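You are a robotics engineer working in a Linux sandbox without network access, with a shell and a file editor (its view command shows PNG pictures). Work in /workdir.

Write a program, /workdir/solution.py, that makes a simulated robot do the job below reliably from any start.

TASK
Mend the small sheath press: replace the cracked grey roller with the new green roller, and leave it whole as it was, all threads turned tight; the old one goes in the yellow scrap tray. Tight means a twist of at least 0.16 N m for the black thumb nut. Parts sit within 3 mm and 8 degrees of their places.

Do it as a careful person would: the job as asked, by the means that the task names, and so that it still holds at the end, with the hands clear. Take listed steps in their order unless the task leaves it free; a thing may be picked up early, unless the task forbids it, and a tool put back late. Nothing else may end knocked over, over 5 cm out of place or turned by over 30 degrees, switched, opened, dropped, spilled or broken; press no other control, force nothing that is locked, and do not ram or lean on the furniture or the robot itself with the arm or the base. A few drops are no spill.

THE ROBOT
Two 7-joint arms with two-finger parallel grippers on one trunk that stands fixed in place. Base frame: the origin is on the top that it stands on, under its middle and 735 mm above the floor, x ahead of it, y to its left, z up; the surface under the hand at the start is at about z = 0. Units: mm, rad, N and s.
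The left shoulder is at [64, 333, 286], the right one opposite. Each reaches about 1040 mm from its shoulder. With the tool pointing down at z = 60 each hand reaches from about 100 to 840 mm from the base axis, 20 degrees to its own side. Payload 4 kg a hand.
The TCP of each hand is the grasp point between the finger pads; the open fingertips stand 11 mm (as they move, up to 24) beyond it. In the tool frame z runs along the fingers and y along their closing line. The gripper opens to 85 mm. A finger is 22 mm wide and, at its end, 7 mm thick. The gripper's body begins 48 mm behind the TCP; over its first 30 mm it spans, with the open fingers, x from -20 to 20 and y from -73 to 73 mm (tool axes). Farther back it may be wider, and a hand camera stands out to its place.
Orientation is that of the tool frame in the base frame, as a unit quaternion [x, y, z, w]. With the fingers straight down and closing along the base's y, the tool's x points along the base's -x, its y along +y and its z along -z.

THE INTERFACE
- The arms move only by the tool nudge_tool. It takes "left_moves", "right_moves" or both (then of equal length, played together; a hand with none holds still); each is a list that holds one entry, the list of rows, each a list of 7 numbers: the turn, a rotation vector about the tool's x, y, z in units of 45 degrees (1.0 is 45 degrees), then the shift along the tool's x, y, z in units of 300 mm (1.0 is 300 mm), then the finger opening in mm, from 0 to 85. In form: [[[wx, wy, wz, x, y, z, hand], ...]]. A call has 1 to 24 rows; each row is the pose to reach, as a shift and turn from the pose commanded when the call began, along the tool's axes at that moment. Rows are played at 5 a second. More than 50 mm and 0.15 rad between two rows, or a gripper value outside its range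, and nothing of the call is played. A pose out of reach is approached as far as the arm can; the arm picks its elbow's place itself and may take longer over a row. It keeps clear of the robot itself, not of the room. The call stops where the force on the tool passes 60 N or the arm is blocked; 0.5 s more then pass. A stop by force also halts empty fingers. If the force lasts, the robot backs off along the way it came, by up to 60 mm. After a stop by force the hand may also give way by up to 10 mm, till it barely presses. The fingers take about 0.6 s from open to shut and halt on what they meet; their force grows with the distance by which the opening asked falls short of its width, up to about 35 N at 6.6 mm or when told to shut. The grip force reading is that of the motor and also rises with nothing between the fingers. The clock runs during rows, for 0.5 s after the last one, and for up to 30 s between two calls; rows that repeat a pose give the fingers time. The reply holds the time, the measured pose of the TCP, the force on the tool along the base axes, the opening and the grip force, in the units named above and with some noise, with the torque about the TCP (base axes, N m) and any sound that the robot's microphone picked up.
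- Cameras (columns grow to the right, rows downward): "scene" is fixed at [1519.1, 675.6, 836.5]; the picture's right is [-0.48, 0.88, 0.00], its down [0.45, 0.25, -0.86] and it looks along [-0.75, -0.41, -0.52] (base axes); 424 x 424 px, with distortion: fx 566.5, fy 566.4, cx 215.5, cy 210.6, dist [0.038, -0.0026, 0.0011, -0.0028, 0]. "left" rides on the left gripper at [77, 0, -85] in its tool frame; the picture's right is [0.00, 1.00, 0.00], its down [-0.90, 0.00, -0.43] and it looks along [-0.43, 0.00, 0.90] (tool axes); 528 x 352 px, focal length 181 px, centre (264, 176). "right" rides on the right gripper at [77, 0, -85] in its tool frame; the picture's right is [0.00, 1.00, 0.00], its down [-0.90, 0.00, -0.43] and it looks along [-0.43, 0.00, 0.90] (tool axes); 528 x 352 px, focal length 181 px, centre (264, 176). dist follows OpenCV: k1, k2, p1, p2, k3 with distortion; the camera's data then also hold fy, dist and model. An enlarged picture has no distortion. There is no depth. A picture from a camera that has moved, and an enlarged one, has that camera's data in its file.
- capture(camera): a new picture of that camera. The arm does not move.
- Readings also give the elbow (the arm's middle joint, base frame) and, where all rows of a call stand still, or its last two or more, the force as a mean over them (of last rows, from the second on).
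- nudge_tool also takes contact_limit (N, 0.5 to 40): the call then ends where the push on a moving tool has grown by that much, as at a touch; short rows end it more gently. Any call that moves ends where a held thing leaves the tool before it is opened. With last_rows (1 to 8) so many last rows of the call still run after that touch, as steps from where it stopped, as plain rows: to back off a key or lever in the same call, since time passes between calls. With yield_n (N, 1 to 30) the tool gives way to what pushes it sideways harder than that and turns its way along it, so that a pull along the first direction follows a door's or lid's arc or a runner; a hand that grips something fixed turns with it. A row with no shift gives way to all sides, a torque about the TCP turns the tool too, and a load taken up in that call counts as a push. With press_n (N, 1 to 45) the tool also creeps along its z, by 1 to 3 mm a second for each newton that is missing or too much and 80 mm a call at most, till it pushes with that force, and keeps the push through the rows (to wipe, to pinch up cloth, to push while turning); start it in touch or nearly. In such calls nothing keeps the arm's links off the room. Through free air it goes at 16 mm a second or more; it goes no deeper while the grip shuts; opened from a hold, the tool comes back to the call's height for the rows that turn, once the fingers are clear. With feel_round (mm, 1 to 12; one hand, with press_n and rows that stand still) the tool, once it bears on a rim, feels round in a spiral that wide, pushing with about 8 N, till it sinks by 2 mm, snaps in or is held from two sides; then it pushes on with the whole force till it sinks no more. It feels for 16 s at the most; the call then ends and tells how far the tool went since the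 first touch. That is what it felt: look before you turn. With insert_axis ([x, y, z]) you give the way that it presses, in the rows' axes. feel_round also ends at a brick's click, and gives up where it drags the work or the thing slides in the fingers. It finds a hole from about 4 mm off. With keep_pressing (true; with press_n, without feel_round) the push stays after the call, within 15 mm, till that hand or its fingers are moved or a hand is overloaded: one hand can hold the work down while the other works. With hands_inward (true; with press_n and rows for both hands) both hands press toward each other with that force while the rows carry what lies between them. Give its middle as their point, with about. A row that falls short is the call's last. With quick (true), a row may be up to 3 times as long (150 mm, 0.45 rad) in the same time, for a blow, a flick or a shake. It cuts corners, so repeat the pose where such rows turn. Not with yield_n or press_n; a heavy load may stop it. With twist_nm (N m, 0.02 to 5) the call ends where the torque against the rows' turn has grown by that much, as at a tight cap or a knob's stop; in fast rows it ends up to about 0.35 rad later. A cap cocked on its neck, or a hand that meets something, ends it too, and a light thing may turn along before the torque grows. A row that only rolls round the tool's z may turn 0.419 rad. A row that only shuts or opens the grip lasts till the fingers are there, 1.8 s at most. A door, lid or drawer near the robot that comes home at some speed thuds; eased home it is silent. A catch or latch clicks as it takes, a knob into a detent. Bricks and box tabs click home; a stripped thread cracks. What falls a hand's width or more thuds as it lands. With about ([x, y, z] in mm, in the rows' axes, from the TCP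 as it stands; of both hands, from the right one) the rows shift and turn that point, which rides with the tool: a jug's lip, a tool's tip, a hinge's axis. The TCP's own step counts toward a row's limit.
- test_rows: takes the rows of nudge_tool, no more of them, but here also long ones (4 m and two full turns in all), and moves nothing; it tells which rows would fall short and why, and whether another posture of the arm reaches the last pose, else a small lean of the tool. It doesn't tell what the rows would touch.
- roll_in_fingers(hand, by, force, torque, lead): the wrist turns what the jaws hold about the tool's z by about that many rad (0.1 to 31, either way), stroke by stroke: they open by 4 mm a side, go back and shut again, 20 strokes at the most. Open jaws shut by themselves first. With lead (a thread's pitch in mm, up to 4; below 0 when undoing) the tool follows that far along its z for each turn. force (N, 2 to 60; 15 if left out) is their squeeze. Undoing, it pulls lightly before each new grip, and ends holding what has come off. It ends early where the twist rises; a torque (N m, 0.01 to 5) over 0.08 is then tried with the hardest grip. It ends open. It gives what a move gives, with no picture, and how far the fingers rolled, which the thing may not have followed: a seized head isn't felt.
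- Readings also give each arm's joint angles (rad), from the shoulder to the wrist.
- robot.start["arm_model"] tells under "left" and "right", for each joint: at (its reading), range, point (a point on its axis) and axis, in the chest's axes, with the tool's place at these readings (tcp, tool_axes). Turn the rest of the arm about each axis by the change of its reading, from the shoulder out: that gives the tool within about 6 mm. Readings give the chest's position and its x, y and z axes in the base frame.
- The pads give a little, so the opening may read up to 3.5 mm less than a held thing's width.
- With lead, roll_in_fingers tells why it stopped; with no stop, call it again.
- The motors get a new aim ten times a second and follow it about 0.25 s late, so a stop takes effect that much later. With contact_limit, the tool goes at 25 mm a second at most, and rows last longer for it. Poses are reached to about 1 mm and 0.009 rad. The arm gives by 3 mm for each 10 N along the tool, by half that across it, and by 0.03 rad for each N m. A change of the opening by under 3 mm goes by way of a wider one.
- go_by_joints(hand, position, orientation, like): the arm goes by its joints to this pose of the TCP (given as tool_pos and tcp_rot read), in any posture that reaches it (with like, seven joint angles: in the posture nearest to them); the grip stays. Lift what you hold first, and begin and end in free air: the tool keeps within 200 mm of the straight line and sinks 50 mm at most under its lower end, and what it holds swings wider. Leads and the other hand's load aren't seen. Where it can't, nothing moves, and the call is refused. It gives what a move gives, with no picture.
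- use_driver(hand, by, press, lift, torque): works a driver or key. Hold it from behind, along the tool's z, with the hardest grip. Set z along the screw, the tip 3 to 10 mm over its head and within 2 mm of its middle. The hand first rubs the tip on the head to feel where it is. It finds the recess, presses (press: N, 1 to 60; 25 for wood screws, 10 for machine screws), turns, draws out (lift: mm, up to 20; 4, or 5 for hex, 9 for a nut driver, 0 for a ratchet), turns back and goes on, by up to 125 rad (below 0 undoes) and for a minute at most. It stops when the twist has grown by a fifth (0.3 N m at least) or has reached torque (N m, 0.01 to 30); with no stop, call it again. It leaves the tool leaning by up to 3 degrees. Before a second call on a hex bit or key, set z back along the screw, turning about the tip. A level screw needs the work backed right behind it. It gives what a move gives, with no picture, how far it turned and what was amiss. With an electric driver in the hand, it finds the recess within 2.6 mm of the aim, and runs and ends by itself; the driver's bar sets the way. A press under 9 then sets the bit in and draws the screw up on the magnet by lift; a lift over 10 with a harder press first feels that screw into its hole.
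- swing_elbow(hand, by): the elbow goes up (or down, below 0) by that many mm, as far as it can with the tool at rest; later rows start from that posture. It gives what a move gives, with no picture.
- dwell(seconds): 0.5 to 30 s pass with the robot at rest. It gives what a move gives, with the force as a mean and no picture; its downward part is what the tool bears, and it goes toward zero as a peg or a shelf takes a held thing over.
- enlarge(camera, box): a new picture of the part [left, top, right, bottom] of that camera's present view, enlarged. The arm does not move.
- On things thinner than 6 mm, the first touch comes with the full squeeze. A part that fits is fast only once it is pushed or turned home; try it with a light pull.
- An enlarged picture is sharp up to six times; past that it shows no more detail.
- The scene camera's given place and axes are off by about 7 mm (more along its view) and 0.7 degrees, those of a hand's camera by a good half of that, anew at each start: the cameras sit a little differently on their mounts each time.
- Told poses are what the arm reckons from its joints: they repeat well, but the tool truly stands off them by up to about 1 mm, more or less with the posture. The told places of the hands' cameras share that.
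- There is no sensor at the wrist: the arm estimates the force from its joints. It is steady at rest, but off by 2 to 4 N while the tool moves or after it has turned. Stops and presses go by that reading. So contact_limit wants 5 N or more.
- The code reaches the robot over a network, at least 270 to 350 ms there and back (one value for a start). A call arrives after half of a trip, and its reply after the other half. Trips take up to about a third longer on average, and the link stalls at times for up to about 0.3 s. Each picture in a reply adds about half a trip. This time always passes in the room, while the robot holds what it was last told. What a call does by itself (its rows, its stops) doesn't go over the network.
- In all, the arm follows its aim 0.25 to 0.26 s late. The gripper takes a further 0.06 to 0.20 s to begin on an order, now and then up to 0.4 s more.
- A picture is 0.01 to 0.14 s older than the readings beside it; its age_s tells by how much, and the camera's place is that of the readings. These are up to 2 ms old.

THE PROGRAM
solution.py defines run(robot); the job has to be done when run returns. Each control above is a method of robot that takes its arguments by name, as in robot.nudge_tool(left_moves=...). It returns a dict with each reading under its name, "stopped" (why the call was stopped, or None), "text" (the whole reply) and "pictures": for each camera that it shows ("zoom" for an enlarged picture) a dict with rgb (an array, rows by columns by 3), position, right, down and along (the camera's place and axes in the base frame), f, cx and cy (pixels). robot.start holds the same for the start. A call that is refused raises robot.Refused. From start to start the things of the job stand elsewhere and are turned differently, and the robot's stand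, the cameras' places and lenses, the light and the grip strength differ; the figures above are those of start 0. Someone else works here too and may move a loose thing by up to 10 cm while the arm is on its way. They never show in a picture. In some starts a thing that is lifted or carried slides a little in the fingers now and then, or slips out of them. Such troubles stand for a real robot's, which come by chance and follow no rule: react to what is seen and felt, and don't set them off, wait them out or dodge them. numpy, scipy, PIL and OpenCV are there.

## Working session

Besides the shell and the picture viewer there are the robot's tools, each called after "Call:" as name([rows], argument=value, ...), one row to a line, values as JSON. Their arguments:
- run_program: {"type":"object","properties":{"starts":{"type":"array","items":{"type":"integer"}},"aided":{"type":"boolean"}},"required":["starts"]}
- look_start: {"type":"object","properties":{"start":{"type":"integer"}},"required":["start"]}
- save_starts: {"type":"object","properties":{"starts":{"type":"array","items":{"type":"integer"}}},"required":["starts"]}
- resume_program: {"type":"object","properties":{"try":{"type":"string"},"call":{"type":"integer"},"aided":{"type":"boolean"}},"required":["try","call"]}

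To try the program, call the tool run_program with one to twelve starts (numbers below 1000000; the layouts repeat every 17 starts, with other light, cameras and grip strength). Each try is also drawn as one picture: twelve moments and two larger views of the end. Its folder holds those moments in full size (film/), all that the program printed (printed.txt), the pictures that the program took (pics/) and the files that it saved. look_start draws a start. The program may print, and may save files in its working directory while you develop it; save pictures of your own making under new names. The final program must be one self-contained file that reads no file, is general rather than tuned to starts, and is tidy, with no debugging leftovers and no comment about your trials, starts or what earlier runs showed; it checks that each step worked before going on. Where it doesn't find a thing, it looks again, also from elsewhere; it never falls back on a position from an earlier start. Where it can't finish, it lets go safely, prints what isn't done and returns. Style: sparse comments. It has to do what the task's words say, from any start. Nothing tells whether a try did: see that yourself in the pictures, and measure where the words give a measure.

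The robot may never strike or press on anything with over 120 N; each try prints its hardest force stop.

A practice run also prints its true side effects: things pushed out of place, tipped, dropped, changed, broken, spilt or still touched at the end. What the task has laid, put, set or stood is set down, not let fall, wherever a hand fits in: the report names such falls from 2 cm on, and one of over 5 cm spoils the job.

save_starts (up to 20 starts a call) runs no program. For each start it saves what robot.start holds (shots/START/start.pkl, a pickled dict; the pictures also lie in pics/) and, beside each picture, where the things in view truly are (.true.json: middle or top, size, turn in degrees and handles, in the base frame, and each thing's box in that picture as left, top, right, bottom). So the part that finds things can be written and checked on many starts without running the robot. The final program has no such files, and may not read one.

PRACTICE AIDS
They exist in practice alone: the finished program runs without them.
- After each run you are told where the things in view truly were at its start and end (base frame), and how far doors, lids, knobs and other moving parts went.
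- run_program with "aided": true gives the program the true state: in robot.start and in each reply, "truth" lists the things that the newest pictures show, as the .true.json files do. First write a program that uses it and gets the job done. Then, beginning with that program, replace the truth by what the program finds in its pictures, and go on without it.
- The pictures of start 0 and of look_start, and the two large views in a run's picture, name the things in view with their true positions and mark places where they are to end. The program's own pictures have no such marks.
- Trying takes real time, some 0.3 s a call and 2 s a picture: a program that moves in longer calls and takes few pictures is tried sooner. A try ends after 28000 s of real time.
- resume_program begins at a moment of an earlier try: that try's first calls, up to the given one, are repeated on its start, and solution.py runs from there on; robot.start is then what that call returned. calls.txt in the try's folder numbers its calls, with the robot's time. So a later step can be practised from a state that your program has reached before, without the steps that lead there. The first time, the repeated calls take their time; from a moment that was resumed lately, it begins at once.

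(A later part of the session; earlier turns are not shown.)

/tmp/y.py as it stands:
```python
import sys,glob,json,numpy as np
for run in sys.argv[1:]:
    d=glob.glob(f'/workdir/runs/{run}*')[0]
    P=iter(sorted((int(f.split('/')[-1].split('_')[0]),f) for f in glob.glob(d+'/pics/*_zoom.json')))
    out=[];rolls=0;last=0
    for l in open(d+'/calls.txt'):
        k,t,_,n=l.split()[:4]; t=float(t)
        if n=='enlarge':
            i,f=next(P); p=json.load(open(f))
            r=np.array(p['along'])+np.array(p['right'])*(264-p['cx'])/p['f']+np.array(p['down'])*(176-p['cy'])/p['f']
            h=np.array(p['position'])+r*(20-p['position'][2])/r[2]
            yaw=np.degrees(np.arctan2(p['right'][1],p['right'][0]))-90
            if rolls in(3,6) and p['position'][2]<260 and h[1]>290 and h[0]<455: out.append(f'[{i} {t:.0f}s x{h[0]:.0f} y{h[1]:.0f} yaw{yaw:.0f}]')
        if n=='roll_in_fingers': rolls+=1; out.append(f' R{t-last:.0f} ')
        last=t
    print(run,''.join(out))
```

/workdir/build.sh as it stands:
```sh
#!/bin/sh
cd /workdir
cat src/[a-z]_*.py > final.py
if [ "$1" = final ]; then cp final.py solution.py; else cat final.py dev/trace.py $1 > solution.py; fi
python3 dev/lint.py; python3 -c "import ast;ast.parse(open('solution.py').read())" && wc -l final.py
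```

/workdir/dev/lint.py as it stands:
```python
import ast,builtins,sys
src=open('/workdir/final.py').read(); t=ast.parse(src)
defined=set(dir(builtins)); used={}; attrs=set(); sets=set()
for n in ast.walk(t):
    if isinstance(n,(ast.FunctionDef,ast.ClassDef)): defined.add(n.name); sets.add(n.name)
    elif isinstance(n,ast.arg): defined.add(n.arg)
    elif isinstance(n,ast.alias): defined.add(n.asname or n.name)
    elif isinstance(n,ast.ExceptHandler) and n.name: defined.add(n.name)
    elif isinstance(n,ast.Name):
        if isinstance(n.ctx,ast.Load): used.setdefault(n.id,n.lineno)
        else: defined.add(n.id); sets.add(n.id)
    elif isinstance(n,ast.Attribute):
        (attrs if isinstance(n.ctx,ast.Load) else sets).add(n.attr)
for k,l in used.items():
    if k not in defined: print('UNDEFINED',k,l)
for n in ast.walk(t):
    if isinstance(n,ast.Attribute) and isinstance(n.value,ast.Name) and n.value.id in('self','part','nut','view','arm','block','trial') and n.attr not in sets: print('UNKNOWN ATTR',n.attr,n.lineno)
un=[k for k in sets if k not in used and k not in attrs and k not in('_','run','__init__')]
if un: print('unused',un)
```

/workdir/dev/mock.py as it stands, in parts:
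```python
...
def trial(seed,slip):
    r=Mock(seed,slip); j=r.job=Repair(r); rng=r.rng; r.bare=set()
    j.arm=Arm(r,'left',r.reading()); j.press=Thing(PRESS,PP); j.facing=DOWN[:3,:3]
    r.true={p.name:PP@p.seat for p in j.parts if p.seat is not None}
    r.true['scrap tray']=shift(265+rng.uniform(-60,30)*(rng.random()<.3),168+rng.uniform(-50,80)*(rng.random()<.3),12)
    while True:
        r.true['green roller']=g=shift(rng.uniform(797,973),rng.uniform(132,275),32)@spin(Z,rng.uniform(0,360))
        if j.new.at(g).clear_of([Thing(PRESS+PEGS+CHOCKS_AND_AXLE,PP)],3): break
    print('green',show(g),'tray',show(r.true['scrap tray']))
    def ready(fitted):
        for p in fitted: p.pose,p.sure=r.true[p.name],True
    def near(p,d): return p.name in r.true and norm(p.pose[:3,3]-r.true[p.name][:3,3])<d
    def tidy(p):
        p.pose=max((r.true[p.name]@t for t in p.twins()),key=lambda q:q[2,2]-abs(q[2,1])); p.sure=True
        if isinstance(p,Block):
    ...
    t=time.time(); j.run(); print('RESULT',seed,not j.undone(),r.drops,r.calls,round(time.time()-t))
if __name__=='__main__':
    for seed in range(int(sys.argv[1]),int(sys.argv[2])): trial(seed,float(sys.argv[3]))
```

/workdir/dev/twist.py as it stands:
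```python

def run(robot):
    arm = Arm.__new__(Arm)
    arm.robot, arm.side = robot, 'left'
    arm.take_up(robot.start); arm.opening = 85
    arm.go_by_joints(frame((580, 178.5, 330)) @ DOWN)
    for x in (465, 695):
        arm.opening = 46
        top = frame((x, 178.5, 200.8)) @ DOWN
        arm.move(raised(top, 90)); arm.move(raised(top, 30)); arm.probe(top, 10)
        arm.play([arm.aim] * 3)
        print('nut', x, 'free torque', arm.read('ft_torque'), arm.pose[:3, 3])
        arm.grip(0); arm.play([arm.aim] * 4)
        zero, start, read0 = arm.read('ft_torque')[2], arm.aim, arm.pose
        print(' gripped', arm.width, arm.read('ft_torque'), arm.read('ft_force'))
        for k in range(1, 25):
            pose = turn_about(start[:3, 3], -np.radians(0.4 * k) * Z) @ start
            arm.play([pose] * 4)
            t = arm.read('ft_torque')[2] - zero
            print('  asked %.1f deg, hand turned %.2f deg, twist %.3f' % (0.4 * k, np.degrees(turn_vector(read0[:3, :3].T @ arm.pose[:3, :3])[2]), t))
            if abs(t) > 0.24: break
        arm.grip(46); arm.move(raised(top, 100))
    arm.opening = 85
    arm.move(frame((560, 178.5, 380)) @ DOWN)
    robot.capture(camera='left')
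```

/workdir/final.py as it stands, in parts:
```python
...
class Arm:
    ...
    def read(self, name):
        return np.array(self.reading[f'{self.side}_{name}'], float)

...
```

```bash
cd /workdir && export OMP_NUM_THREADS=1; cat > /tmp/m4.py <<'E'
import sys
src=open('/workdir/dev/mock.py').read().split("if __name__")[0].replace("rng.uniform(797,973),rng.uniform(132,275)","rng.uniform(745,830),rng.uniform(110,270)")
exec(src)
for s in range(int(sys.argv[1]),int(sys.argv[2])): trial(s,0.0)
E
(timeout 280 python3 -u /tmp/m4.py 100 120 2>&1 | grep -E "^green|RESULT|Error|Trace|^  [a-z]|!!" | uniq -c | cut -c1-110) > /tmp/a.txt & (for s in 12 13 17; do echo SEED $s; timeout 90 python3 -u dev/mock.py $s $((s+1)) 0.1 2>&1 | grep -E "DROP|RESULT|Error|Trace|^  [a-z]|!!" | uniq -c | cut -c1-130; done) > /tmp/b.txt; wait; cat /tmp/a.txt /tmp/b.txt
```

```text
      1 green [827.8 205.4  32.  -75.5   0.    0. ] tray [265.  155.6  12.    0.    0.    0. ]
      1 RESULT 100 True [] 239 10
      1 green [770.  257.6  32.  -47.    0.    0. ] tray [265. 168.  12.   0.   0.   0.]
      3   there is no room for the top bar
      1 RESULT 101 True [] 257 27
      1 green [803.2 184.2  32.  -39.1   0.    0. ] tray [265.  225.1  12.    0.    0.    0. ]
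      1 RESULT 102 True [] 241 10
      1 green [817.9 126.6  32.  104.1   0.    0. ] tray [233.1 168.   12.    0.    0.    0. ]
      1 RESULT 103 True [] 238 10
      1 green [776.9 230.6  32.  -95.3   0.    0. ] tray [265.  146.1  12.    0.    0.    0. ]
      1 RESULT 104 True [] 238 10
      1 green [778.7 143.   32.  -42.    0.    0. ] tray [265. 168.  12.   0.   0.   0.]
      1 RESULT 105 True [] 240 11
      1 green [ 805.6  173.9   32.  -173.3    0.     0. ] tray [293.4 168.   12.    0.    0.    0. ]
      1 RESULT 106 True [] 238 11
      1 green [786.7 122.2  32.  149.6   0.    0. ] tray [265. 168.  12.   0.   0.   0.]
      1 RESULT 107 True [] 238 10
      1 green [ 821.   180.6   32.  -137.4    0.     0. ] tray [265. 168.  12.   0.   0.   0.]
      1 RESULT 108 True [] 238 10
      1 green [795.9 141.1  32.   54.5   0.    0. ] tray [265. 168.  12.   0.   0.   0.]
      1 RESULT 109 True [] 239 11
      1 green [789.6 152.4  32.   23.2   0.    0. ] tray [265. 168.  12.   0.   0.   0.]
      1 RESULT 110 True [] 239 10
      1 green [810.2 127.5  32.  -72.9   0.    0. ] tray [218.8 168.   12.    0.    0.    0. ]
      1 RESULT 111 True [] 241 11
      1 green [751.5 189.4  32.  -62.2   0.    0. ] tray [265.  221.8  12.    0.    0.    0. ]
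      1 RESULT 112 True [] 254 37
      1 green [ 759.5  117.2   32.  -104.6    0.     0. ] tray [211.4 168.   12.    0.    0.    0. ]
      1 RESULT 113 True [] 241 8
      1 green [796.7 213.2  32.  156.6   0.    0. ] tray [270.5 168.   12.    0.    0.    0. ]
      1 RESULT 114 True [] 238 8
      1 green [ 745.1  128.9   32.  -134.8    0.     0. ] tray [265. 168.  12.   0.   0.   0.]
      1 RESULT 115 True [] 238 15
      1 green [788.2 205.7  32.  108.1   0.    0. ] tray [265. 168.  12.   0.   0.   0.]
      1 RESULT 116 True [] 239 7
      1 green [ 788.6  158.4   32.  -108.8    0.     0. ] tray [283.8 168.   12.    0.    0.    0. ]
      1 RESULT 117 True [] 239 8
      1 green [ 790.1  115.9   32.  -117.8    0.     0. ] tray [265.  154.1  12.    0.    0.    0. ]
      1 RESULT 118 True [] 239 9
      1 green [ 809.3  113.8   32.  -157.2    0.     0. ] tray [265.  224.5  12.    0.    0.    0. ]
      1 RESULT 119 True [] 240 9
SEED 12
      1    DROP near nut [-149.3   52.2   14.6  150.1  -90.     0. ]
      1   the near nut has slipped out
      1    DROP green roller [ -26.2 -108.5   19.9    8.2    0.     0. ]
      1   the green roller has slipped out
      2   the green roller cannot be gripped where it lies
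SEED 13
      1    DROP near nut [-139.6   39.5    8.   112.9    0.   180. ]
      1   the near nut has slipped out
      1    DROP far block [  2.4 104.   11.3 -13.2  90.    0. ]
      1    DROP far spring [-26.8  83.4  11.2 115.4  90.    0. ]
      1   the far block has slipped out
     28   the far block cannot be gripped where it lies
      1 RESULT 13 False ['near nut', 'far block', 'far spring'] 356 65
SEED 17
      1    DROP top bar [101.2  82.1   4.9 162.6   0.    0. ]
      1   the top bar has slipped out
     29   the top bar cannot be gripped where it lies
      1 RESULT 17 False ['top bar'] 362 33
```

```bash
cd /workdir && ./build.sh final && cmp final.py solution.py && diff final_039.py solution.py; grep -nE "open\(|pickle|truth|imwrite|import " solution.py; cp final.py final_040.py
```

```text
1712 final.py
876,877c876,877
<     def route(self, goal, lowest):
<         """A way up, across and down, as low as is clear of everything."""
---
>     def route(self, origin, goal, lowest):
>         """A way up, across and down, as low as is clear of everything, or None."""
881c881
<             start, end = self.lifted(arm.aim, height), self.lifted(goal, height)
---
>             start, end = self.lifted(origin, height), self.lifted(goal, height)
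883c883
<                 start, end = arm.aim, goal
---
>                 start, end = origin, goal
885,886c885,886
<                     and all(self.free(pose, least) for pose in arm.path(arm.aim, start, 20) + arm.path(goal, end, 20))):
<                 legs = [leg for leg in ((arm.aim, start), (start, end), (end, goal)) if not np.allclose(*leg)]
---
>                     and all(self.free(pose, least) for pose in arm.path(origin, start, 20) + arm.path(goal, end, 20))):
>                 legs = [leg for leg in ((origin, start), (start, end), (end, goal)) if not np.allclose(*leg)]
887a888,897
>         return None
> 
>     def detour(self, goal, lowest):
>         """A way that first steps up and aside, for where the press bars the direct rise."""
>         for aside, up in itertools.product((0, 60, -60, 120), (40, 80)):
>             corner = frame(self.press.pose[:3, :3] @ [0, aside, up]) @ self.arm.aim
>             leg = self.arm.path(self.arm.aim, corner, 15)
>             rest = all(self.free(pose, 2) for pose in leg) and self.route(corner, goal, lowest)
>             if rest:
>                 return leg + rest
894c904
<             stop = self.arm.sweep(self.route(goal, lowest * far))
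---
>             stop = self.arm.sweep(self.route(self.arm.aim, goal, lowest * far) or self.detour(goal, lowest))
1370c1380
<             if attempt < 3 and self.measure_hold():
---
>             if attempt % 3 and self.measure_hold():
1492a1503,1508
>         self.park()
> 
>     def park(self):
>         """The old roller goes into the tray if the grip allows that, and all else onto the board."""
>         if self.held is not self.old or self.tray.pose is None:
>             return super().park()
1496c1512
<                 return self.park()
---
>                 return super().park()
1500c1516
<             if norm(self.tray.place - before) < 6:
---
>             if norm(self.tray.place - before) < 11:
1:import copy
2:import functools
3:import itertools
5:import cv2
6:import numpy as np
7:from scipy.spatial.transform import Rotation
```

Call:
run_program(starts=[164,162,163,165,166,167,168,169,172,177])

```text
start 164: the program ran to its end; ended at 2087 s after 666 calls; force stops 0; side effects: none; picture: runs/040_start164/film.png
truly, at the start (base frame, mm): green roller middle [809.0, 142.0, 32.0], turned -168.0 degrees; brass bearing block middle [658.0, 178.0, 138.0], turned -180.0 degrees; red rubber spring middle [657.0, 178.0, 153.0], turned 180.0 degrees; brass bearing block middle [502.0, 178.0, 138.0], turned -180.0 degrees; red rubber spring middle [503.0, 177.0, 153.0], turned -180.0 degrees; top bar middle [580.0, 178.0, 168.0], turned -180.0 degrees; black thumb nut middle [695.0, 179.0, 182.0], turned -180.0 degrees; black thumb nut middle [465.0, 179.0, 182.0], turned -180.0 degrees; cracked grey roller middle [580.0, 179.0, 108.0], turned -180.0 degrees; mangle scrap top [265.0, 169.0, 16.0], turned -180.0 degrees; yellow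 scrap tray middle [265.0, 168.0, 27.0], turned -180.0 degrees; small sheath press crank middle [567.0, 178.0, 66.0], turned to 0.2 degrees (shut 0.0, open 360.0); sheath press leaflet middle [703.0, -102.0, 133.0], turned -172.0 degrees; small sheath press middle [580.0, 191.0, 98.0], turned -180.0 degrees
truly, at the end (base frame, mm): green roller middle [580.0, 179.0, 108.0], turned 180.0 degrees; brass bearing block middle [658.0, 179.0, 138.0], turned 180.0 degrees; red rubber spring middle [658.0, 178.0, 153.0], turned 150.0 degrees; brass bearing block middle [502.0, 178.0, 138.0], turned 180.0 degrees; red rubber spring middle [502.0, 177.0, 153.0], turned 177.0 degrees; top bar middle [579.0, 178.0, 168.0], turned 180.0 degrees; black thumb nut middle [695.0, 179.0, 182.0], turned 138.0 degrees; black thumb nut middle [465.0, 179.0, 182.0], turned 40.0 degrees; cracked grey roller middle [265.0, 170.0, 36.0], turned 90.0 degrees; mangle scrap top [265.0, 168.0, 16.0], turned -180.0 degrees; small sheath press crank middle [567.0, 177.0, 69.0], turned to -592.7 degrees (shut 0.0, open 360.0); small sheath press middle [580.0, 191.0, 98.0], turned 180.0 degrees; repair work board middle [565.0, 211.0, 17.0], turned 180.0 degrees; yellow scrap tray middle [265.0, 168.0, 27.0], turned -180.0 degrees; sheath press leaflet middle [703.0, -102.0, 133.0], turned -172.0 degrees
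truly, parts that move: small sheath press crank turns from 0 (shut) to 360 (open) degrees: 0.2 at the start, -592.7 to 0.2 on the way, -592.7 at the end
looking for the green roller
looking for the scrap tray
taking off the near nut
taking off the far nut
taking off the top bar
taking off the near block
taking off the far block
scrapping the grey roller
fitting the green roller
  the green roller has slipped out
looking for the green roller
fitting the green roller
looking for the green roller
fitting the near block
looking for the near block
fitting the far block
  the far block has slipped out
looking for the far block
fitting the far block
fitting the far block
looking for the far block
fitting the top bar
  the top bar does not go in
looking for the near nut
looking for the far nut
looking for the top bar
looking for the near block
looking for the far block
looking for the green roller
looking for the scrap tray
looking for the grey roller
straightening the near block
straightening the far block
fitting the top bar
looking for the top bar
looking for the near block
looking for the far block
fitting the near nut
looking for the near nut
fitting the far nut
looking for the far nut
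running down the near nut
looking for the near block
looking for the far block
running down the far nut
looking for the near block
looking for the far block
tightening the near nut
looking for the near nut
tightening the far nut
looking for the far nut
looking for the near nut
looking for the far nut
looking for the top bar
looking for the near block
looking for the far block
looking for the green roller
looking for the scrap tray
looking for the grey roller
centring the far block
looking for the top bar
looking for the near block
The press is mended.

start 162: the program ran to its end; ended at 2043 s after 685 calls; force stops 0; side effects: none; picture: runs/040_start162/film.png
truly, at the start (base frame, mm): green roller middle [973.0, 195.0, 31.0], turned 170.0 degrees; brass bearing block middle [658.0, 179.0, 139.0], turned -180.0 degrees; red rubber spring middle [658.0, 179.0, 154.0], turned -180.0 degrees; brass bearing block middle [502.0, 179.0, 139.0], turned -180.0 degrees; red rubber spring middle [502.0, 179.0, 154.0], turned 180.0 degrees; top bar middle [580.0, 179.0, 169.0], turned -180.0 degrees; black thumb nut middle [695.0, 179.0, 182.0], turned -180.0 degrees; black thumb nut middle [465.0, 179.0, 182.0], turned -180.0 degrees; cracked grey roller middle [580.0, 178.0, 108.0], turned -180.0 degrees; mangle scrap top [265.0, 169.0, 16.0], turned -180.0 degrees; sheath press leaflet middle [640.0, -89.0, 133.0], turned 176.0 degrees; yellow scrap tray middle [265.0, 168.0, 27.0], turned -180.0 degrees; small sheath press crank middle [567.0, 178.0, 66.0], turned to 8.7 degrees (shut 0.0, open 360.0); small sheath press middle [580.0, 191.0, 98.0], turned -180.0 degrees
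truly, at the end (base frame, mm): green roller middle [580.0, 178.0, 108.0], turned -180.0 degrees; brass bearing block middle [658.0, 178.0, 138.0], turned -180.0 degrees; red rubber spring middle [658.0, 179.0, 153.0], turned 147.0 degrees; brass bearing block middle [503.0, 178.0, 138.0], turned -180.0 degrees; red rubber spring middle [502.0, 179.0, 153.0], turned -23.0 degrees; top bar middle [579.0, 179.0, 168.0], turned 180.0 degrees; black thumb nut middle [695.0, 178.0, 182.0], turned 138.0 degrees; black thumb nut middle [465.0, 178.0, 182.0], turned 39.0 degrees; cracked grey roller middle [265.0, 169.0, 36.0], turned -90.0 degrees; mangle scrap top [265.0, 168.0, 16.0], turned -180.0 degrees; small sheath press crank middle [567.0, 180.0, 68.0], turned to 628.1 degrees (shut 0.0, open 360.0); small sheath press middle [580.0, 191.0, 98.0], turned -180.0 degrees; repair work board middle [565.0, 211.0, 17.0], turned 180.0 degrees; yellow scrap tray middle [265.0, 168.0, 27.0], turned -180.0 degrees; sheath press leaflet middle [640.0, -89.0, 133.0], turned 176.0 degrees
truly, parts that move: small sheath press crank turns from 0 (shut) to 360 (open) degrees: 8.7 at the start, 8.7 to 628.1 on the way, 628.1 at the end
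looking for the green roller
looking for the scrap tray
taking off the near nut
taking off the far nut
taking off the top bar
taking off the near block
taking off the far block
scrapping the grey roller
fitting the green roller
fitting the green roller
looking for the green roller
fitting the near block
looking for the near block
fitting the far block
looking for the far block
straightening the far block
straightening the far block
straightening the far block
straightening the far block
fitting the far block
looking for the far block
straightening the far block
fitting the top bar
  the fingers missed the top bar
looking for the top bar
fitting the top bar
looking for the top bar
looking for the near block
looking for the far block
straightening the near block
looking for the top bar
fitting the near nut
looking for the near nut
fitting the far nut
looking for the far nut
running down the near nut
looking for the near block
looking for the far block
running down the far nut
looking for the near block
looking for the far block
tightening the near nut
looking for the near nut
tightening the far nut
looking for the far nut
looking for the near nut
looking for the far nut
looking for the top bar
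looking for the near block
looking for the far block
looking for the green roller
looking for the scrap tray
looking for the grey roller
centring the near block
looking for the top bar
looking for the far block
centring the far block
looking for the top bar
looking for the near block
centring the near block
looking for the top bar
looking for the far block
centring the far block
looking for the top bar
looking for the near block
The press is mended.

start 163: the program ran to its end; ended at 1961 s after 614 calls; force stops 0; side effects: none; picture: runs/040_start163/film.png
truly, at the start (base frame, mm): green roller middle [803.0, 185.0, 32.0], turned -21.0 degrees; brass bearing block middle [658.0, 179.0, 138.0], turned 180.0 degrees; red rubber spring middle [658.0, 180.0, 153.0], turned 180.0 degrees; brass bearing block middle [502.0, 179.0, 138.0], turned 180.0 degrees; red rubber spring middle [502.0, 180.0, 153.0], turned 180.0 degrees; top bar middle [580.0, 179.0, 168.0], turned -180.0 degrees; black thumb nut middle [695.0, 179.0, 182.0], turned -180.0 degrees; black thumb nut middle [465.0, 179.0, 182.0], turned -180.0 degrees; cracked grey roller middle [580.0, 178.0, 108.0], turned 180.0 degrees; mangle scrap top [265.0, 169.0, 16.0], turned 180.0 degrees; small sheath press crank middle [567.0, 178.0, 66.0], turned to 16.4 degrees (shut 0.0, open 360.0); yellow scrap tray middle [265.0, 168.0, 27.0], turned 180.0 degrees; small sheath press middle [580.0, 191.0, 98.0], turned -180.0 degrees; sheath press leaflet middle [712.0, -116.0, 133.0], turned 177.0 degrees
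truly, at the end (base frame, mm): green roller middle [580.0, 179.0, 108.0], turned 0.0 degrees; brass bearing block middle [658.0, 179.0, 138.0], turned -180.0 degrees; red rubber spring middle [658.0, 178.0, 153.0], turned -131.0 degrees; brass bearing block middle [502.0, 178.0, 138.0], turned 180.0 degrees; red rubber spring middle [502.0, 177.0, 153.0], turned -160.0 degrees; top bar middle [580.0, 178.0, 168.0], turned -180.0 degrees; black thumb nut middle [695.0, 179.0, 182.0], turned 141.0 degrees; black thumb nut middle [465.0, 179.0, 182.0], turned 43.0 degrees; cracked grey roller middle [266.0, 169.0, 36.0], turned -90.0 degrees; mangle scrap top [265.0, 168.0, 16.0], turned 180.0 degrees; small sheath press crank middle [567.0, 177.0, 69.0], turned to 125.8 degrees (shut 0.0, open 360.0); small sheath press middle [580.0, 191.0, 98.0], turned -180.0 degrees; repair work board middle [565.0, 211.0, 17.0], turned 180.0 degrees; yellow scrap tray middle [265.0, 168.0, 27.0], turned 180.0 degrees; sheath press leaflet middle [712.0, -116.0, 133.0], turned 177.0 degrees
truly, parts that move: small sheath press crank turns from 0 (shut) to 360 (open) degrees: 16.4 at the start, 16.4 to 397 on the way, 125.8 at the end
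looking for the green roller
looking for the scrap tray
taking off the near nut
taking off the far nut
taking off the top bar
  the top bar has slipped out
looking for the top bar
taking off the near block
taking off the far block
scrapping the grey roller
fitting the green roller
looking for the green roller
fitting the near block
looking for the near block
fitting the far block
looking for the far block
fitting the top bar
  the top bar has slipped out
looking for the top bar
looking for the near block
looking for the far block
straightening the near block
straightening the far block
fitting the top bar
looking for the top bar
looking for the near block
looking for the far block
fitting the near nut
looking for the near nut
fitting the far nut
looking for the far nut
running down the near nut
looking for the near block
looking for the far block
running down the far nut
looking for the near block
looking for the far block
tightening the near nut
looking for the near nut
tightening the far nut
looking for the far nut
looking for the near nut
looking for the far nut
looking for the top bar
looking for the near block
looking for the far block
looking for the green roller
looking for the scrap tray
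looking for the grey roller
centring the far block
looking for the top bar
looking for the near block
centring the near block
looking for the top bar
looking for the far block
centring the far block
looking for the top bar
looking for the near block
centring the near block
looking for the top bar
looking for the far block
centring the far block
looking for the top bar
looking for the near block
The press is mended.

start 165: the program ran to its end; ended at 1633 s after 506 calls; force stops 0; side effects: none; picture: runs/040_start165/film.png
truly, at the start (base frame, mm): green roller middle [836.0, 189.0, 32.0], turned -158.0 degrees; brass bearing block middle [658.0, 179.0, 138.0], turned 180.0 degrees; red rubber spring middle [658.0, 180.0, 153.0], turned -180.0 degrees; brass bearing block middle [502.0, 179.0, 138.0], turned 180.0 degrees; red rubber spring middle [502.0, 179.0, 153.0], turned 180.0 degrees; top bar middle [579.0, 179.0, 168.0], turned 180.0 degrees; black thumb nut middle [695.0, 179.0, 182.0], turned -180.0 degrees; black thumb nut middle [465.0, 179.0, 182.0], turned -180.0 degrees; cracked grey roller middle [580.0, 178.0, 108.0], turned 180.0 degrees; mangle scrap top [265.0, 169.0, 16.0], turned 180.0 degrees; yellow scrap tray middle [265.0, 168.0, 27.0], turned 180.0 degrees; small sheath press crank middle [567.0, 178.0, 66.0], turned to 17.0 degrees (shut 0.0, open 360.0)
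truly, at the end (base frame, mm): green roller middle [580.0, 178.0, 108.0], turned 180.0 degrees; brass bearing block middle [658.0, 178.0, 138.0], turned 180.0 degrees; red rubber spring middle [658.0, 179.0, 153.0], turned 159.0 degrees; brass bearing block middle [503.0, 179.0, 138.0], turned -180.0 degrees; red rubber spring middle [502.0, 179.0, 153.0], turned -161.0 degrees; top bar middle [580.0, 179.0, 168.0], turned 180.0 degrees; black thumb nut middle [695.0, 179.0, 182.0], turned 142.0 degrees; black thumb nut middle [465.0, 179.0, 182.0], turned 43.0 degrees; cracked grey roller middle [265.0, 168.0, 36.0], turned 90.0 degrees; mangle scrap top [265.0, 169.0, 16.0], turned 180.0 degrees; small sheath press crank middle [567.0, 180.0, 69.0], turned to 598.6 degrees (shut 0.0, open 360.0); small sheath press middle [580.0, 191.0, 98.0], turned 180.0 degrees; repair work board middle [565.0, 211.0, 17.0], turned -180.0 degrees; yellow scrap tray middle [265.0, 169.0, 27.0], turned 180.0 degrees
truly, parts that move: small sheath press crank turns from 0 (shut) to 360 (open) degrees: 17 at the start, 17 to 598.6 on the way, 598.6 at the end
looking for the green roller
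looking for the scrap tray
taking off the near nut
taking off the far nut
taking off the top bar
taking off the near block
taking off the far block
scrapping the grey roller
fitting the green roller
looking for the green roller
fitting the near block
looking for the near block
fitting the far block
looking for the far block
fitting the top bar
looking for the top bar
looking for the near block
looking for the far block
fitting the near nut
looking for the near nut
fitting the far nut
looking for the far nut
running down the near nut
looking for the near block
looking for the far block
running down the far nut
looking for the near block
looking for the far block
tightening the near nut
looking for the near nut
tightening the far nut
looking for the far nut
looking for the near nut
looking for the far nut
looking for the top bar
looking for the near block
looking for the far block
looking for the green roller
looking for the scrap tray
looking for the grey roller
centring the near block
looking for the top bar
looking for the far block
centring the far block
looking for the top bar
looking for the near block
The press is mended.

start 166: the program ran to its end; ended at 1727 s after 525 calls; force stops 0; side effects: none; picture: runs/040_start166/film.png
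truly, at the start (base frame, mm): green roller middle [850.0, 195.0, 32.0], turned -4.0 degrees; brass bearing block middle [658.0, 179.0, 139.0], turned -180.0 degrees; red rubber spring middle [658.0, 179.0, 154.0], turned -180.0 degrees; brass bearing block middle [502.0, 179.0, 139.0], turned -180.0 degrees; red rubber spring middle [502.0, 179.0, 153.0], turned -180.0 degrees; top bar middle [579.0, 179.0, 169.0], turned -180.0 degrees; black thumb nut middle [695.0, 179.0, 182.0], turned -180.0 degrees; black thumb nut middle [465.0, 179.0, 182.0], turned -180.0 degrees; cracked grey roller middle [580.0, 178.0, 108.0], turned -180.0 degrees; mangle scrap top [265.0, 169.0, 16.0], turned -180.0 degrees; sheath press leaflet middle [603.0, -153.0, 133.0], turned -165.0 degrees; small sheath press crank middle [567.0, 178.0, 66.0], turned to 11.3 degrees (shut 0.0, open 360.0); small sheath press middle [580.0, 191.0, 98.0], turned -180.0 degrees
truly, at the end (base frame, mm): green roller middle [579.0, 179.0, 108.0], turned 0.0 degrees; brass bearing block middle [657.0, 178.0, 138.0], turned 180.0 degrees; red rubber spring middle [657.0, 177.0, 153.0], turned -163.0 degrees; brass bearing block middle [502.0, 179.0, 138.0], turned 180.0 degrees; red rubber spring middle [502.0, 179.0, 153.0], turned -162.0 degrees; top bar middle [579.0, 178.0, 168.0], turned 180.0 degrees; black thumb nut middle [695.0, 178.0, 182.0], turned 140.0 degrees; black thumb nut middle [465.0, 179.0, 182.0], turned 38.0 degrees; cracked grey roller middle [264.0, 169.0, 36.0], turned -90.0 degrees; mangle scrap top [265.0, 168.0, 16.0], turned -180.0 degrees; small sheath press crank middle [566.0, 177.0, 69.0], turned to 129.2 degrees (shut 0.0, open 360.0); small sheath press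 middle [580.0, 191.0, 98.0], turned 180.0 degrees; repair work board middle [565.0, 211.0, 17.0], turned 180.0 degrees; sheath press leaflet middle [603.0, -153.0, 133.0], turned -165.0 degrees
truly, parts that move: small sheath press crank turns from 0 (shut) to 360 (open) degrees: 11.3 at the start, 11.3 to 333.6 on the way, 129.2 at the end
looking for the green roller
looking for the scrap tray
taking off the near nut
taking off the far nut
taking off the top bar
taking off the near block
taking off the far block
scrapping the grey roller
fitting the green roller
looking for the green roller
fitting the near block
looking for the near block
fitting the far block
looking for the far block
fitting the top bar
looking for the top bar
looking for the near block
looking for the far block
fitting the near nut
looking for the near nut
fitting the far nut
looking for the far nut
running down the near nut
looking for the near block
looking for the far block
running down the far nut
looking for the near block
looking for the far block
tightening the near nut
looking for the near nut
tightening the far nut
looking for the far nut
looking for the near nut
looking for the far nut
looking for the top bar
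looking for the near block
looking for the far block
looking for the green roller
looking for the scrap tray
looking for the grey roller
centring the near block
looking for the top bar
looking for the far block
centring the far block
looking for the top bar
looking for the near block
centring the near block
looking for the top bar
looking for the far block
The press is mended.

start 167: the program ran to its end; ended at 1830 s after 579 calls; force stops 0; side effects: none; picture: runs/040_start167/film.png
truly, at the start (base frame, mm): green roller middle [945.0, 182.0, 32.0], turned -78.0 degrees; brass bearing block middle [658.0, 179.0, 139.0], turned -180.0 degrees; red rubber spring middle [658.0, 179.0, 154.0], turned 180.0 degrees; brass bearing block middle [502.0, 179.0, 139.0], turned -180.0 degrees; red rubber spring middle [502.0, 179.0, 154.0], turned 180.0 degrees; top bar middle [580.0, 179.0, 169.0], turned -180.0 degrees; black thumb nut middle [695.0, 179.0, 182.0], turned -180.0 degrees; black thumb nut middle [465.0, 179.0, 182.0], turned -180.0 degrees; cracked grey roller middle [580.0, 178.0, 108.0], turned -180.0 degrees; mangle scrap top [265.0, 169.0, 16.0], turned -180.0 degrees; sheath press leaflet middle [607.0, -112.0, 133.0], turned 171.0 degrees; small sheath press crank middle [567.0, 178.0, 66.0], turned to 8.7 degrees (shut 0.0, open 360.0); small sheath press middle [580.0, 191.0, 98.0], turned -180.0 degrees; yellow scrap tray middle [265.0, 168.0, 27.0], turned -180.0 degrees
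truly, at the end (base frame, mm): green roller middle [580.0, 178.0, 108.0], turned 0.0 degrees; brass bearing block middle [658.0, 179.0, 138.0], turned -180.0 degrees; red rubber spring middle [658.0, 180.0, 153.0], turned 163.0 degrees; brass bearing block middle [502.0, 178.0, 138.0], turned -180.0 degrees; red rubber spring middle [502.0, 179.0, 153.0], turned -159.0 degrees; top bar middle [580.0, 179.0, 168.0], turned 180.0 degrees; black thumb nut middle [695.0, 178.0, 182.0], turned 102.0 degrees; black thumb nut middle [465.0, 179.0, 182.0], turned -75.0 degrees; cracked grey roller middle [265.0, 168.0, 36.0], turned 90.0 degrees; mangle scrap top [265.0, 168.0, 16.0], turned 180.0 degrees; small sheath press crank middle [566.0, 177.0, 69.0], turned to 500.7 degrees (shut 0.0, open 360.0); small sheath press middle [580.0, 191.0, 98.0], turned 180.0 degrees; sheath press leaflet middle [607.0, -112.0, 133.0], turned 171.0 degrees; repair work board middle [565.0, 211.0, 17.0], turned 180.0 degrees
truly, parts that move: small sheath press crank turns from 0 (shut) to 360 (open) degrees: 8.7 at the start, 8.7 to 500.7 on the way, 500.7 at the end
looking for the green roller
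looking for the scrap tray
taking off the near nut
  the near nut has slipped out
looking for the near nut
taking off the far nut
taking off the top bar
taking off the near block
taking off the far block
scrapping the grey roller
fitting the green roller
looking for the green roller
fitting the near block
looking for the near block
straightening the near block
fitting the far block
looking for the far block
fitting the top bar
looking for the top bar
looking for the near block
looking for the far block
straightening the far block
looking for the top bar
fitting the near nut
looking for the near nut
fitting the near nut
fitting the near nut
looking for the near nut
fitting the far nut
looking for the far nut
running down the near nut
looking for the near block
looking for the far block
running down the far nut
looking for the near block
looking for the far block
tightening the near nut
looking for the near nut
tightening the far nut
looking for the far nut
looking for the near nut
looking for the far nut
looking for the top bar
looking for the near block
looking for the far block
looking for the green roller
looking for the scrap tray
looking for the grey roller
centring the near block
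looking for the top bar
looking for the far block
centring the far block
looking for the top bar
looking for the near block
centring the near block
looking for the top bar
looking for the far block
The press is mended.

start 168: the program ran to its end; ended at 1865 s after 605 calls; force stops 0; side effects: none; picture: runs/040_start168/film.png
truly, at the start (base frame, mm): green roller middle [904.0, 155.0, 32.0], turned -56.0 degrees; brass bearing block middle [658.0, 179.0, 138.0], turned -180.0 degrees; brass bearing block middle [502.0, 179.0, 138.0], turned 180.0 degrees; red rubber spring middle [502.0, 180.0, 153.0], turned -180.0 degrees; top bar middle [580.0, 179.0, 168.0], turned -180.0 degrees; black thumb nut middle [695.0, 179.0, 182.0], turned -180.0 degrees; black thumb nut middle [465.0, 179.0, 182.0], turned -180.0 degrees; cracked grey roller middle [580.0, 178.0, 108.0], turned -180.0 degrees; mangle scrap top [265.0, 169.0, 16.0], turned 180.0 degrees; small sheath press crank middle [567.0, 178.0, 66.0], turned to 16.6 degrees (shut 0.0, open 360.0); yellow scrap tray middle [265.0, 168.0, 27.0], turned 180.0 degrees; small sheath press middle [580.0, 191.0, 98.0], turned -180.0 degrees; sheath press leaflet middle [699.0, -129.0, 133.0], turned 168.0 degrees
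truly, at the end (base frame, mm): green roller middle [580.0, 179.0, 108.0], turned 0.0 degrees; brass bearing block middle [658.0, 179.0, 138.0], turned 180.0 degrees; red rubber spring middle [658.0, 178.0, 153.0], turned 170.0 degrees; brass bearing block middle [503.0, 178.0, 138.0], turned 180.0 degrees; red rubber spring middle [503.0, 177.0, 153.0], turned -168.0 degrees; top bar middle [581.0, 178.0, 168.0], turned 180.0 degrees; black thumb nut middle [695.0, 179.0, 182.0], turned 141.0 degrees; black thumb nut middle [465.0, 179.0, 182.0], turned 42.0 degrees; cracked grey roller middle [265.0, 170.0, 36.0], turned -90.0 degrees; mangle scrap top [265.0, 168.0, 16.0], turned -180.0 degrees; small sheath press crank middle [567.0, 180.0, 69.0], turned to 236.6 degrees (shut 0.0, open 360.0); small sheath press middle [580.0, 191.0, 98.0], turned 180.0 degrees; repair work board middle [565.0, 211.0, 17.0], turned 180.0 degrees; yellow scrap tray middle [265.0, 168.0, 27.0], turned -180.0 degrees; sheath press leaflet middle [699.0, -129.0, 133.0], turned 168.0 degrees
truly, parts that move: small sheath press crank turns from 0 (shut) to 360 (open) degrees: 16.6 at the start, 16.6 to 400.3 on the way, 236.6 at the end
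looking for the green roller
looking for the scrap tray
taking off the near nut
taking off the far nut
taking off the top bar
taking off the near block
taking off the far block
scrapping the grey roller
fitting the green roller
looking for the green roller
fitting the near block
looking for the near block
fitting the far block
looking for the far block
straightening the far block
fitting the top bar
looking for the top bar
looking for the near block
looking for the far block
straightening the near block
looking for the top bar
straightening the far block
looking for the top bar
fitting the near nut
looking for the near nut
fitting the far nut
looking for the far nut
running down the near nut
looking for the near block
looking for the far block
straightening the far block
looking for the top bar
running down the far nut
looking for the near block
looking for the far block
tightening the near nut
looking for the near nut
tightening the far nut
looking for the far nut
looking for the near nut
looking for the far nut
looking for the top bar
looking for the near block
looking for the far block
looking for the green roller
looking for the scrap tray
looking for the grey roller
centring the far block
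looking for the top bar
looking for the near block
centring the near block
looking for the top bar
looking for the far block
centring the far block
looking for the top bar
looking for the near block
The press is mended.

start 169: the program ran to its end; ended at 2234 s after 611 calls; force stops 0; side effects: none; picture: runs/040_start169/film.png
truly, at the start (base frame, mm): green roller middle [909.0, 139.0, 32.0], turned 110.0 degrees; brass bearing block middle [658.0, 179.0, 138.0], turned 180.0 degrees; red rubber spring middle [657.0, 180.0, 153.0], turned 180.0 degrees; brass bearing block middle [502.0, 179.0, 138.0], turned 180.0 degrees; red rubber spring middle [502.0, 180.0, 153.0], turned -180.0 degrees; top bar middle [580.0, 179.0, 168.0], turned 180.0 degrees; black thumb nut middle [695.0, 179.0, 182.0], turned -180.0 degrees; black thumb nut middle [465.0, 179.0, 182.0], turned -180.0 degrees; cracked grey roller middle [580.0, 178.0, 108.0], turned 180.0 degrees; mangle scrap top [265.0, 169.0, 16.0], turned -180.0 degrees; sheath press leaflet middle [671.0, -117.0, 133.0], turned 170.0 degrees; yellow scrap tray middle [265.0, 168.0, 27.0], turned -180.0 degrees
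truly, at the end (base frame, mm): green roller middle [580.0, 179.0, 108.0], turned -180.0 degrees; brass bearing block middle [658.0, 179.0, 138.0], turned -180.0 degrees; red rubber spring middle [658.0, 178.0, 153.0], turned 163.0 degrees; brass bearing block middle [502.0, 179.0, 138.0], turned -180.0 degrees; red rubber spring middle [502.0, 179.0, 153.0], turned -130.0 degrees; top bar middle [580.0, 178.0, 168.0], turned 180.0 degrees; black thumb nut middle [695.0, 179.0, 182.0], turned 142.0 degrees; black thumb nut middle [465.0, 179.0, 182.0], turned 42.0 degrees; cracked grey roller middle [265.0, 169.0, 36.0], turned 90.0 degrees; mangle scrap top [265.0, 168.0, 16.0], turned -180.0 degrees; small sheath press crank middle [566.0, 180.0, 68.0], turned to 273.5 degrees (shut 0.0, open 360.0); small sheath press middle [580.0, 191.0, 98.0], turned 180.0 degrees; repair work board middle [565.0, 211.0, 17.0], turned 180.0 degrees; sheath press leaflet middle [671.0, -117.0, 133.0], turned 170.0 degrees
truly, parts that move: small sheath press crank turns from 0 (shut) to 360 (open) degrees: 19.1 at the start, 19.1 to 438.9 on the way, 273.5 at the end
looking for the green roller
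looking for the scrap tray
taking off the near nut
taking off the far nut
taking off the top bar
taking off the near block
taking off the far block
scrapping the grey roller
fitting the green roller
looking for the green roller
fitting the near block
looking for the near block
fitting the far block
looking for the far block
fitting the top bar
looking for the top bar
looking for the near block
looking for the far block
fitting the near nut
looking for the near nut
fitting the far nut
looking for the far nut
running down the near nut
looking for the near block
looking for the far block
easing the near nut
straightening the near block
looking for the top bar
running down the near nut
looking for the near block
looking for the far block
straightening the far block
looking for the top bar
running down the far nut
looking for the near block
looking for the far block
tightening the near nut
looking for the near nut
tightening the far nut
looking for the far nut
looking for the near nut
looking for the far nut
looking for the top bar
looking for the near block
looking for the far block
looking for the green roller
looking for the scrap tray
looking for the grey roller
centring the near block
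  the near block cannot be gripped where it lies
looking for the near block
centring the near block
  the near block cannot be gripped where it lies
looking for the near block
centring the near block
looking for the top bar
looking for the far block
centring the far block
looking for the top bar
looking for the near block
centring the near block
looking for the top bar
looking for the far block
The press is mended.

start 172: the program ran to its end; ended at 1623 s after 495 calls; force stops 0; side effects: none; picture: runs/040_start172/film.png
truly, at the start (base frame, mm): green roller middle [953.0, 132.0, 32.0], turned -179.0 degrees; brass bearing block middle [658.0, 178.0, 139.0], turned -180.0 degrees; red rubber spring middle [658.0, 179.0, 154.0], turned -180.0 degrees; brass bearing block middle [502.0, 178.0, 139.0], turned 180.0 degrees; red rubber spring middle [502.0, 179.0, 154.0], turned 180.0 degrees; top bar middle [580.0, 179.0, 169.0], turned 180.0 degrees; black thumb nut middle [695.0, 179.0, 182.0], turned -180.0 degrees; black thumb nut middle [465.0, 179.0, 182.0], turned -180.0 degrees; cracked grey roller middle [580.0, 178.0, 108.0], turned -180.0 degrees; mangle scrap top [265.0, 169.0, 16.0], turned -180.0 degrees; sheath press leaflet middle [741.0, -106.0, 133.0], turned 173.0 degrees; small sheath press crank middle [567.0, 178.0, 66.0], turned to 9.1 degrees (shut 0.0, open 360.0); small sheath press middle [580.0, 191.0, 98.0], turned -180.0 degrees
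truly, at the end (base frame, mm): green roller middle [579.0, 179.0, 108.0], turned 180.0 degrees; brass bearing block middle [657.0, 178.0, 138.0], turned 180.0 degrees; red rubber spring middle [657.0, 177.0, 153.0], turned 123.0 degrees; brass bearing block middle [502.0, 179.0, 138.0], turned -180.0 degrees; red rubber spring middle [502.0, 178.0, 153.0], turned -162.0 degrees; top bar middle [579.0, 178.0, 168.0], turned -180.0 degrees; black thumb nut middle [695.0, 179.0, 182.0], turned 141.0 degrees; black thumb nut middle [465.0, 179.0, 182.0], turned -120.0 degrees; cracked grey roller middle [266.0, 168.0, 36.0], turned 90.0 degrees; mangle scrap top [265.0, 168.0, 16.0], turned 180.0 degrees; small sheath press crank middle [566.0, 179.0, 70.0], turned to 180.2 degrees (shut 0.0, open 360.0); small sheath press middle [580.0, 191.0, 98.0], turned 180.0 degrees; repair work board middle [565.0, 211.0, 17.0], turned 180.0 degrees; sheath press leaflet middle [741.0, -106.0, 133.0], turned 173.0 degrees
truly, parts that move: small sheath press crank turns from 0 (shut) to 360 (open) degrees: 9.1 at the start, 9.1 to 402.1 on the way, 180.2 at the end
looking for the green roller
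looking for the scrap tray
taking off the near nut
taking off the far nut
taking off the top bar
taking off the near block
taking off the far block
scrapping the grey roller
fitting the green roller
fitting the green roller
looking for the green roller
fitting the near block
looking for the near block
fitting the far block
looking for the far block
straightening the far block
fitting the top bar
looking for the top bar
looking for the near block
looking for the far block
fitting the near nut
looking for the near nut
fitting the far nut
looking for the far nut
running down the near nut
looking for the near block
looking for the far block
running down the far nut
looking for the near block
looking for the far block
tightening the near nut
looking for the near nut
tightening the far nut
looking for the far nut
looking for the near nut
looking for the far nut
looking for the top bar
looking for the near block
looking for the far block
looking for the green roller
looking for the scrap tray
looking for the grey roller
centring the near block
looking for the top bar
looking for the far block
The press is mended.

start 177: the program ran to its end; ended at 1655 s after 470 calls; force stops 0; side effects: none; picture: runs/040_start177/film.png
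truly, at the start (base frame, mm): green roller middle [797.0, 275.0, 32.0], turned 42.0 degrees; brass bearing block middle [658.0, 179.0, 138.0], turned 180.0 degrees; red rubber spring middle [657.0, 180.0, 153.0], turned 180.0 degrees; brass bearing block middle [502.0, 179.0, 138.0], turned -180.0 degrees; red rubber spring middle [502.0, 180.0, 153.0], turned 180.0 degrees; top bar middle [579.0, 179.0, 168.0], turned -180.0 degrees; black thumb nut middle [695.0, 179.0, 182.0], turned -180.0 degrees; black thumb nut middle [465.0, 179.0, 182.0], turned -180.0 degrees; cracked grey roller middle [580.0, 178.0, 108.0], turned -180.0 degrees; mangle scrap top [265.0, 169.0, 16.0], turned -180.0 degrees; sheath press leaflet middle [611.0, -114.0, 133.0], turned 177.0 degrees; small sheath press crank middle [567.0, 178.0, 66.0], turned to 18.2 degrees (shut 0.0, open 360.0); yellow scrap tray middle [265.0, 168.0, 27.0], turned -180.0 degrees; small sheath press middle [580.0, 191.0, 98.0], turned -180.0 degrees; repair work board middle [565.0, 211.0, 17.0], turned -180.0 degrees
truly, at the end (base frame, mm): green roller middle [580.0, 179.0, 108.0], turned 0.0 degrees; brass bearing block middle [657.0, 179.0, 139.0], turned -180.0 degrees; red rubber spring middle [657.0, 180.0, 154.0], turned 157.0 degrees; brass bearing block middle [502.0, 179.0, 139.0], turned -180.0 degrees; red rubber spring middle [503.0, 179.0, 154.0], turned -177.0 degrees; top bar middle [579.0, 179.0, 169.0], turned -180.0 degrees; black thumb nut middle [695.0, 178.0, 182.0], turned 140.0 degrees; black thumb nut middle [465.0, 178.0, 182.0], turned 42.0 degrees; cracked grey roller middle [265.0, 168.0, 36.0], turned 90.0 degrees; mangle scrap top [265.0, 168.0, 16.0], turned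 -180.0 degrees; yellow scrap tray middle [265.0, 168.0, 27.0], turned -180.0 degrees; small sheath press crank middle [566.0, 178.0, 66.0], turned to 381.0 degrees (shut 0.0, open 360.0); small sheath press middle [580.0, 191.0, 98.0], turned 180.0 degrees; repair work board middle [565.0, 211.0, 17.0], turned 180.0 degrees; sheath press leaflet middle [611.0, -114.0, 133.0], turned 177.0 degrees
truly, parts that move: small sheath press crank turns from 0 (shut) to 360 (open) degrees: 18.2 at the start, 18.2 to 388.5 on the way, 381 at the end
looking for the green roller
looking for the scrap tray
taking off the near nut
taking off the far nut
taking off the top bar
taking off the near block
taking off the far block
scrapping the grey roller
fitting the green roller
looking for the green roller
fitting the near block
looking for the near block
straightening the near block
fitting the far block
looking for the far block
fitting the top bar
looking for the top bar
looking for the near block
looking for the far block
straightening the near block
looking for the top bar
fitting the near nut
looking for the near nut
fitting the far nut
looking for the far nut
running down the near nut
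looking for the near block
looking for the far block
running down the far nut
looking for the near block
looking for the far block
tightening the near nut
looking for the near nut
tightening the far nut
looking for the far nut
looking for the near nut
looking for the far nut
looking for the top bar
looking for the near block
looking for the far block
looking for the green roller
looking for the scrap tray
looking for the grey roller
The press is mended.
```

```bash
cd /workdir && python3 - <<'E'
import cv2,glob,numpy as np
ims=[]
for r in sorted(glob.glob('runs/040_start*')):
    im=cv2.imread(sorted(glob.glob(r+'/film/11_*'))[0])
    h,w=im.shape[:2]; im=im[:,(w-h)//2:(w+h)//2]
    im=cv2.resize(im,(390,390)); cv2.putText(im,r[-3:],(5,22),0,0.8,(0,255,255),2); ims.append(im)
cv2.imwrite('pics/ends040.png',np.vstack([np.hstack(ims[:5]),np.hstack(ims[5:])]))
E
python3 /tmp/y.py 040_start172 040_start167; tail -1 runs/040_start167/calls.txt; cmp final_040.py solution.py && cat final_040.py dev/twist.py > solution.py
```

```text
040_start172  R70  R62  R62  R11  R68  R77  R58  R64  R64  R63  R63  R27  R29 
040_start167  R70  R62  R61 [68 311s x450 y329 yaw-91] R68  R77  R58 [87 546s x407 y343 yaw-210][89 548s x399 y348 yaw-210][95 556s x412 y341 yaw-210][205 725s x451 y327 yaw-180][324 942s x446 y312 yaw-226][329 950s x450 y308 yaw-226][342 974s x386 y302 yaw-180][345 980s x378 y300 yaw90][347 987s x391 y298 yaw-135][352 996s x398 y301 yaw-135][355 1004s x310 y328 yaw-180][357 1006s x288 y328 yaw-180][364 1014s x370 y327 yaw-180][366 1017s x372 y328 yaw-180][371 1025s x348 y328 yaw-180][392 1061s x415 y342 yaw-180][398 1069s x391 y343 yaw-180] R64  R64  R63  R63  R17  R28 
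579 1829.9 s nudge_tool
```

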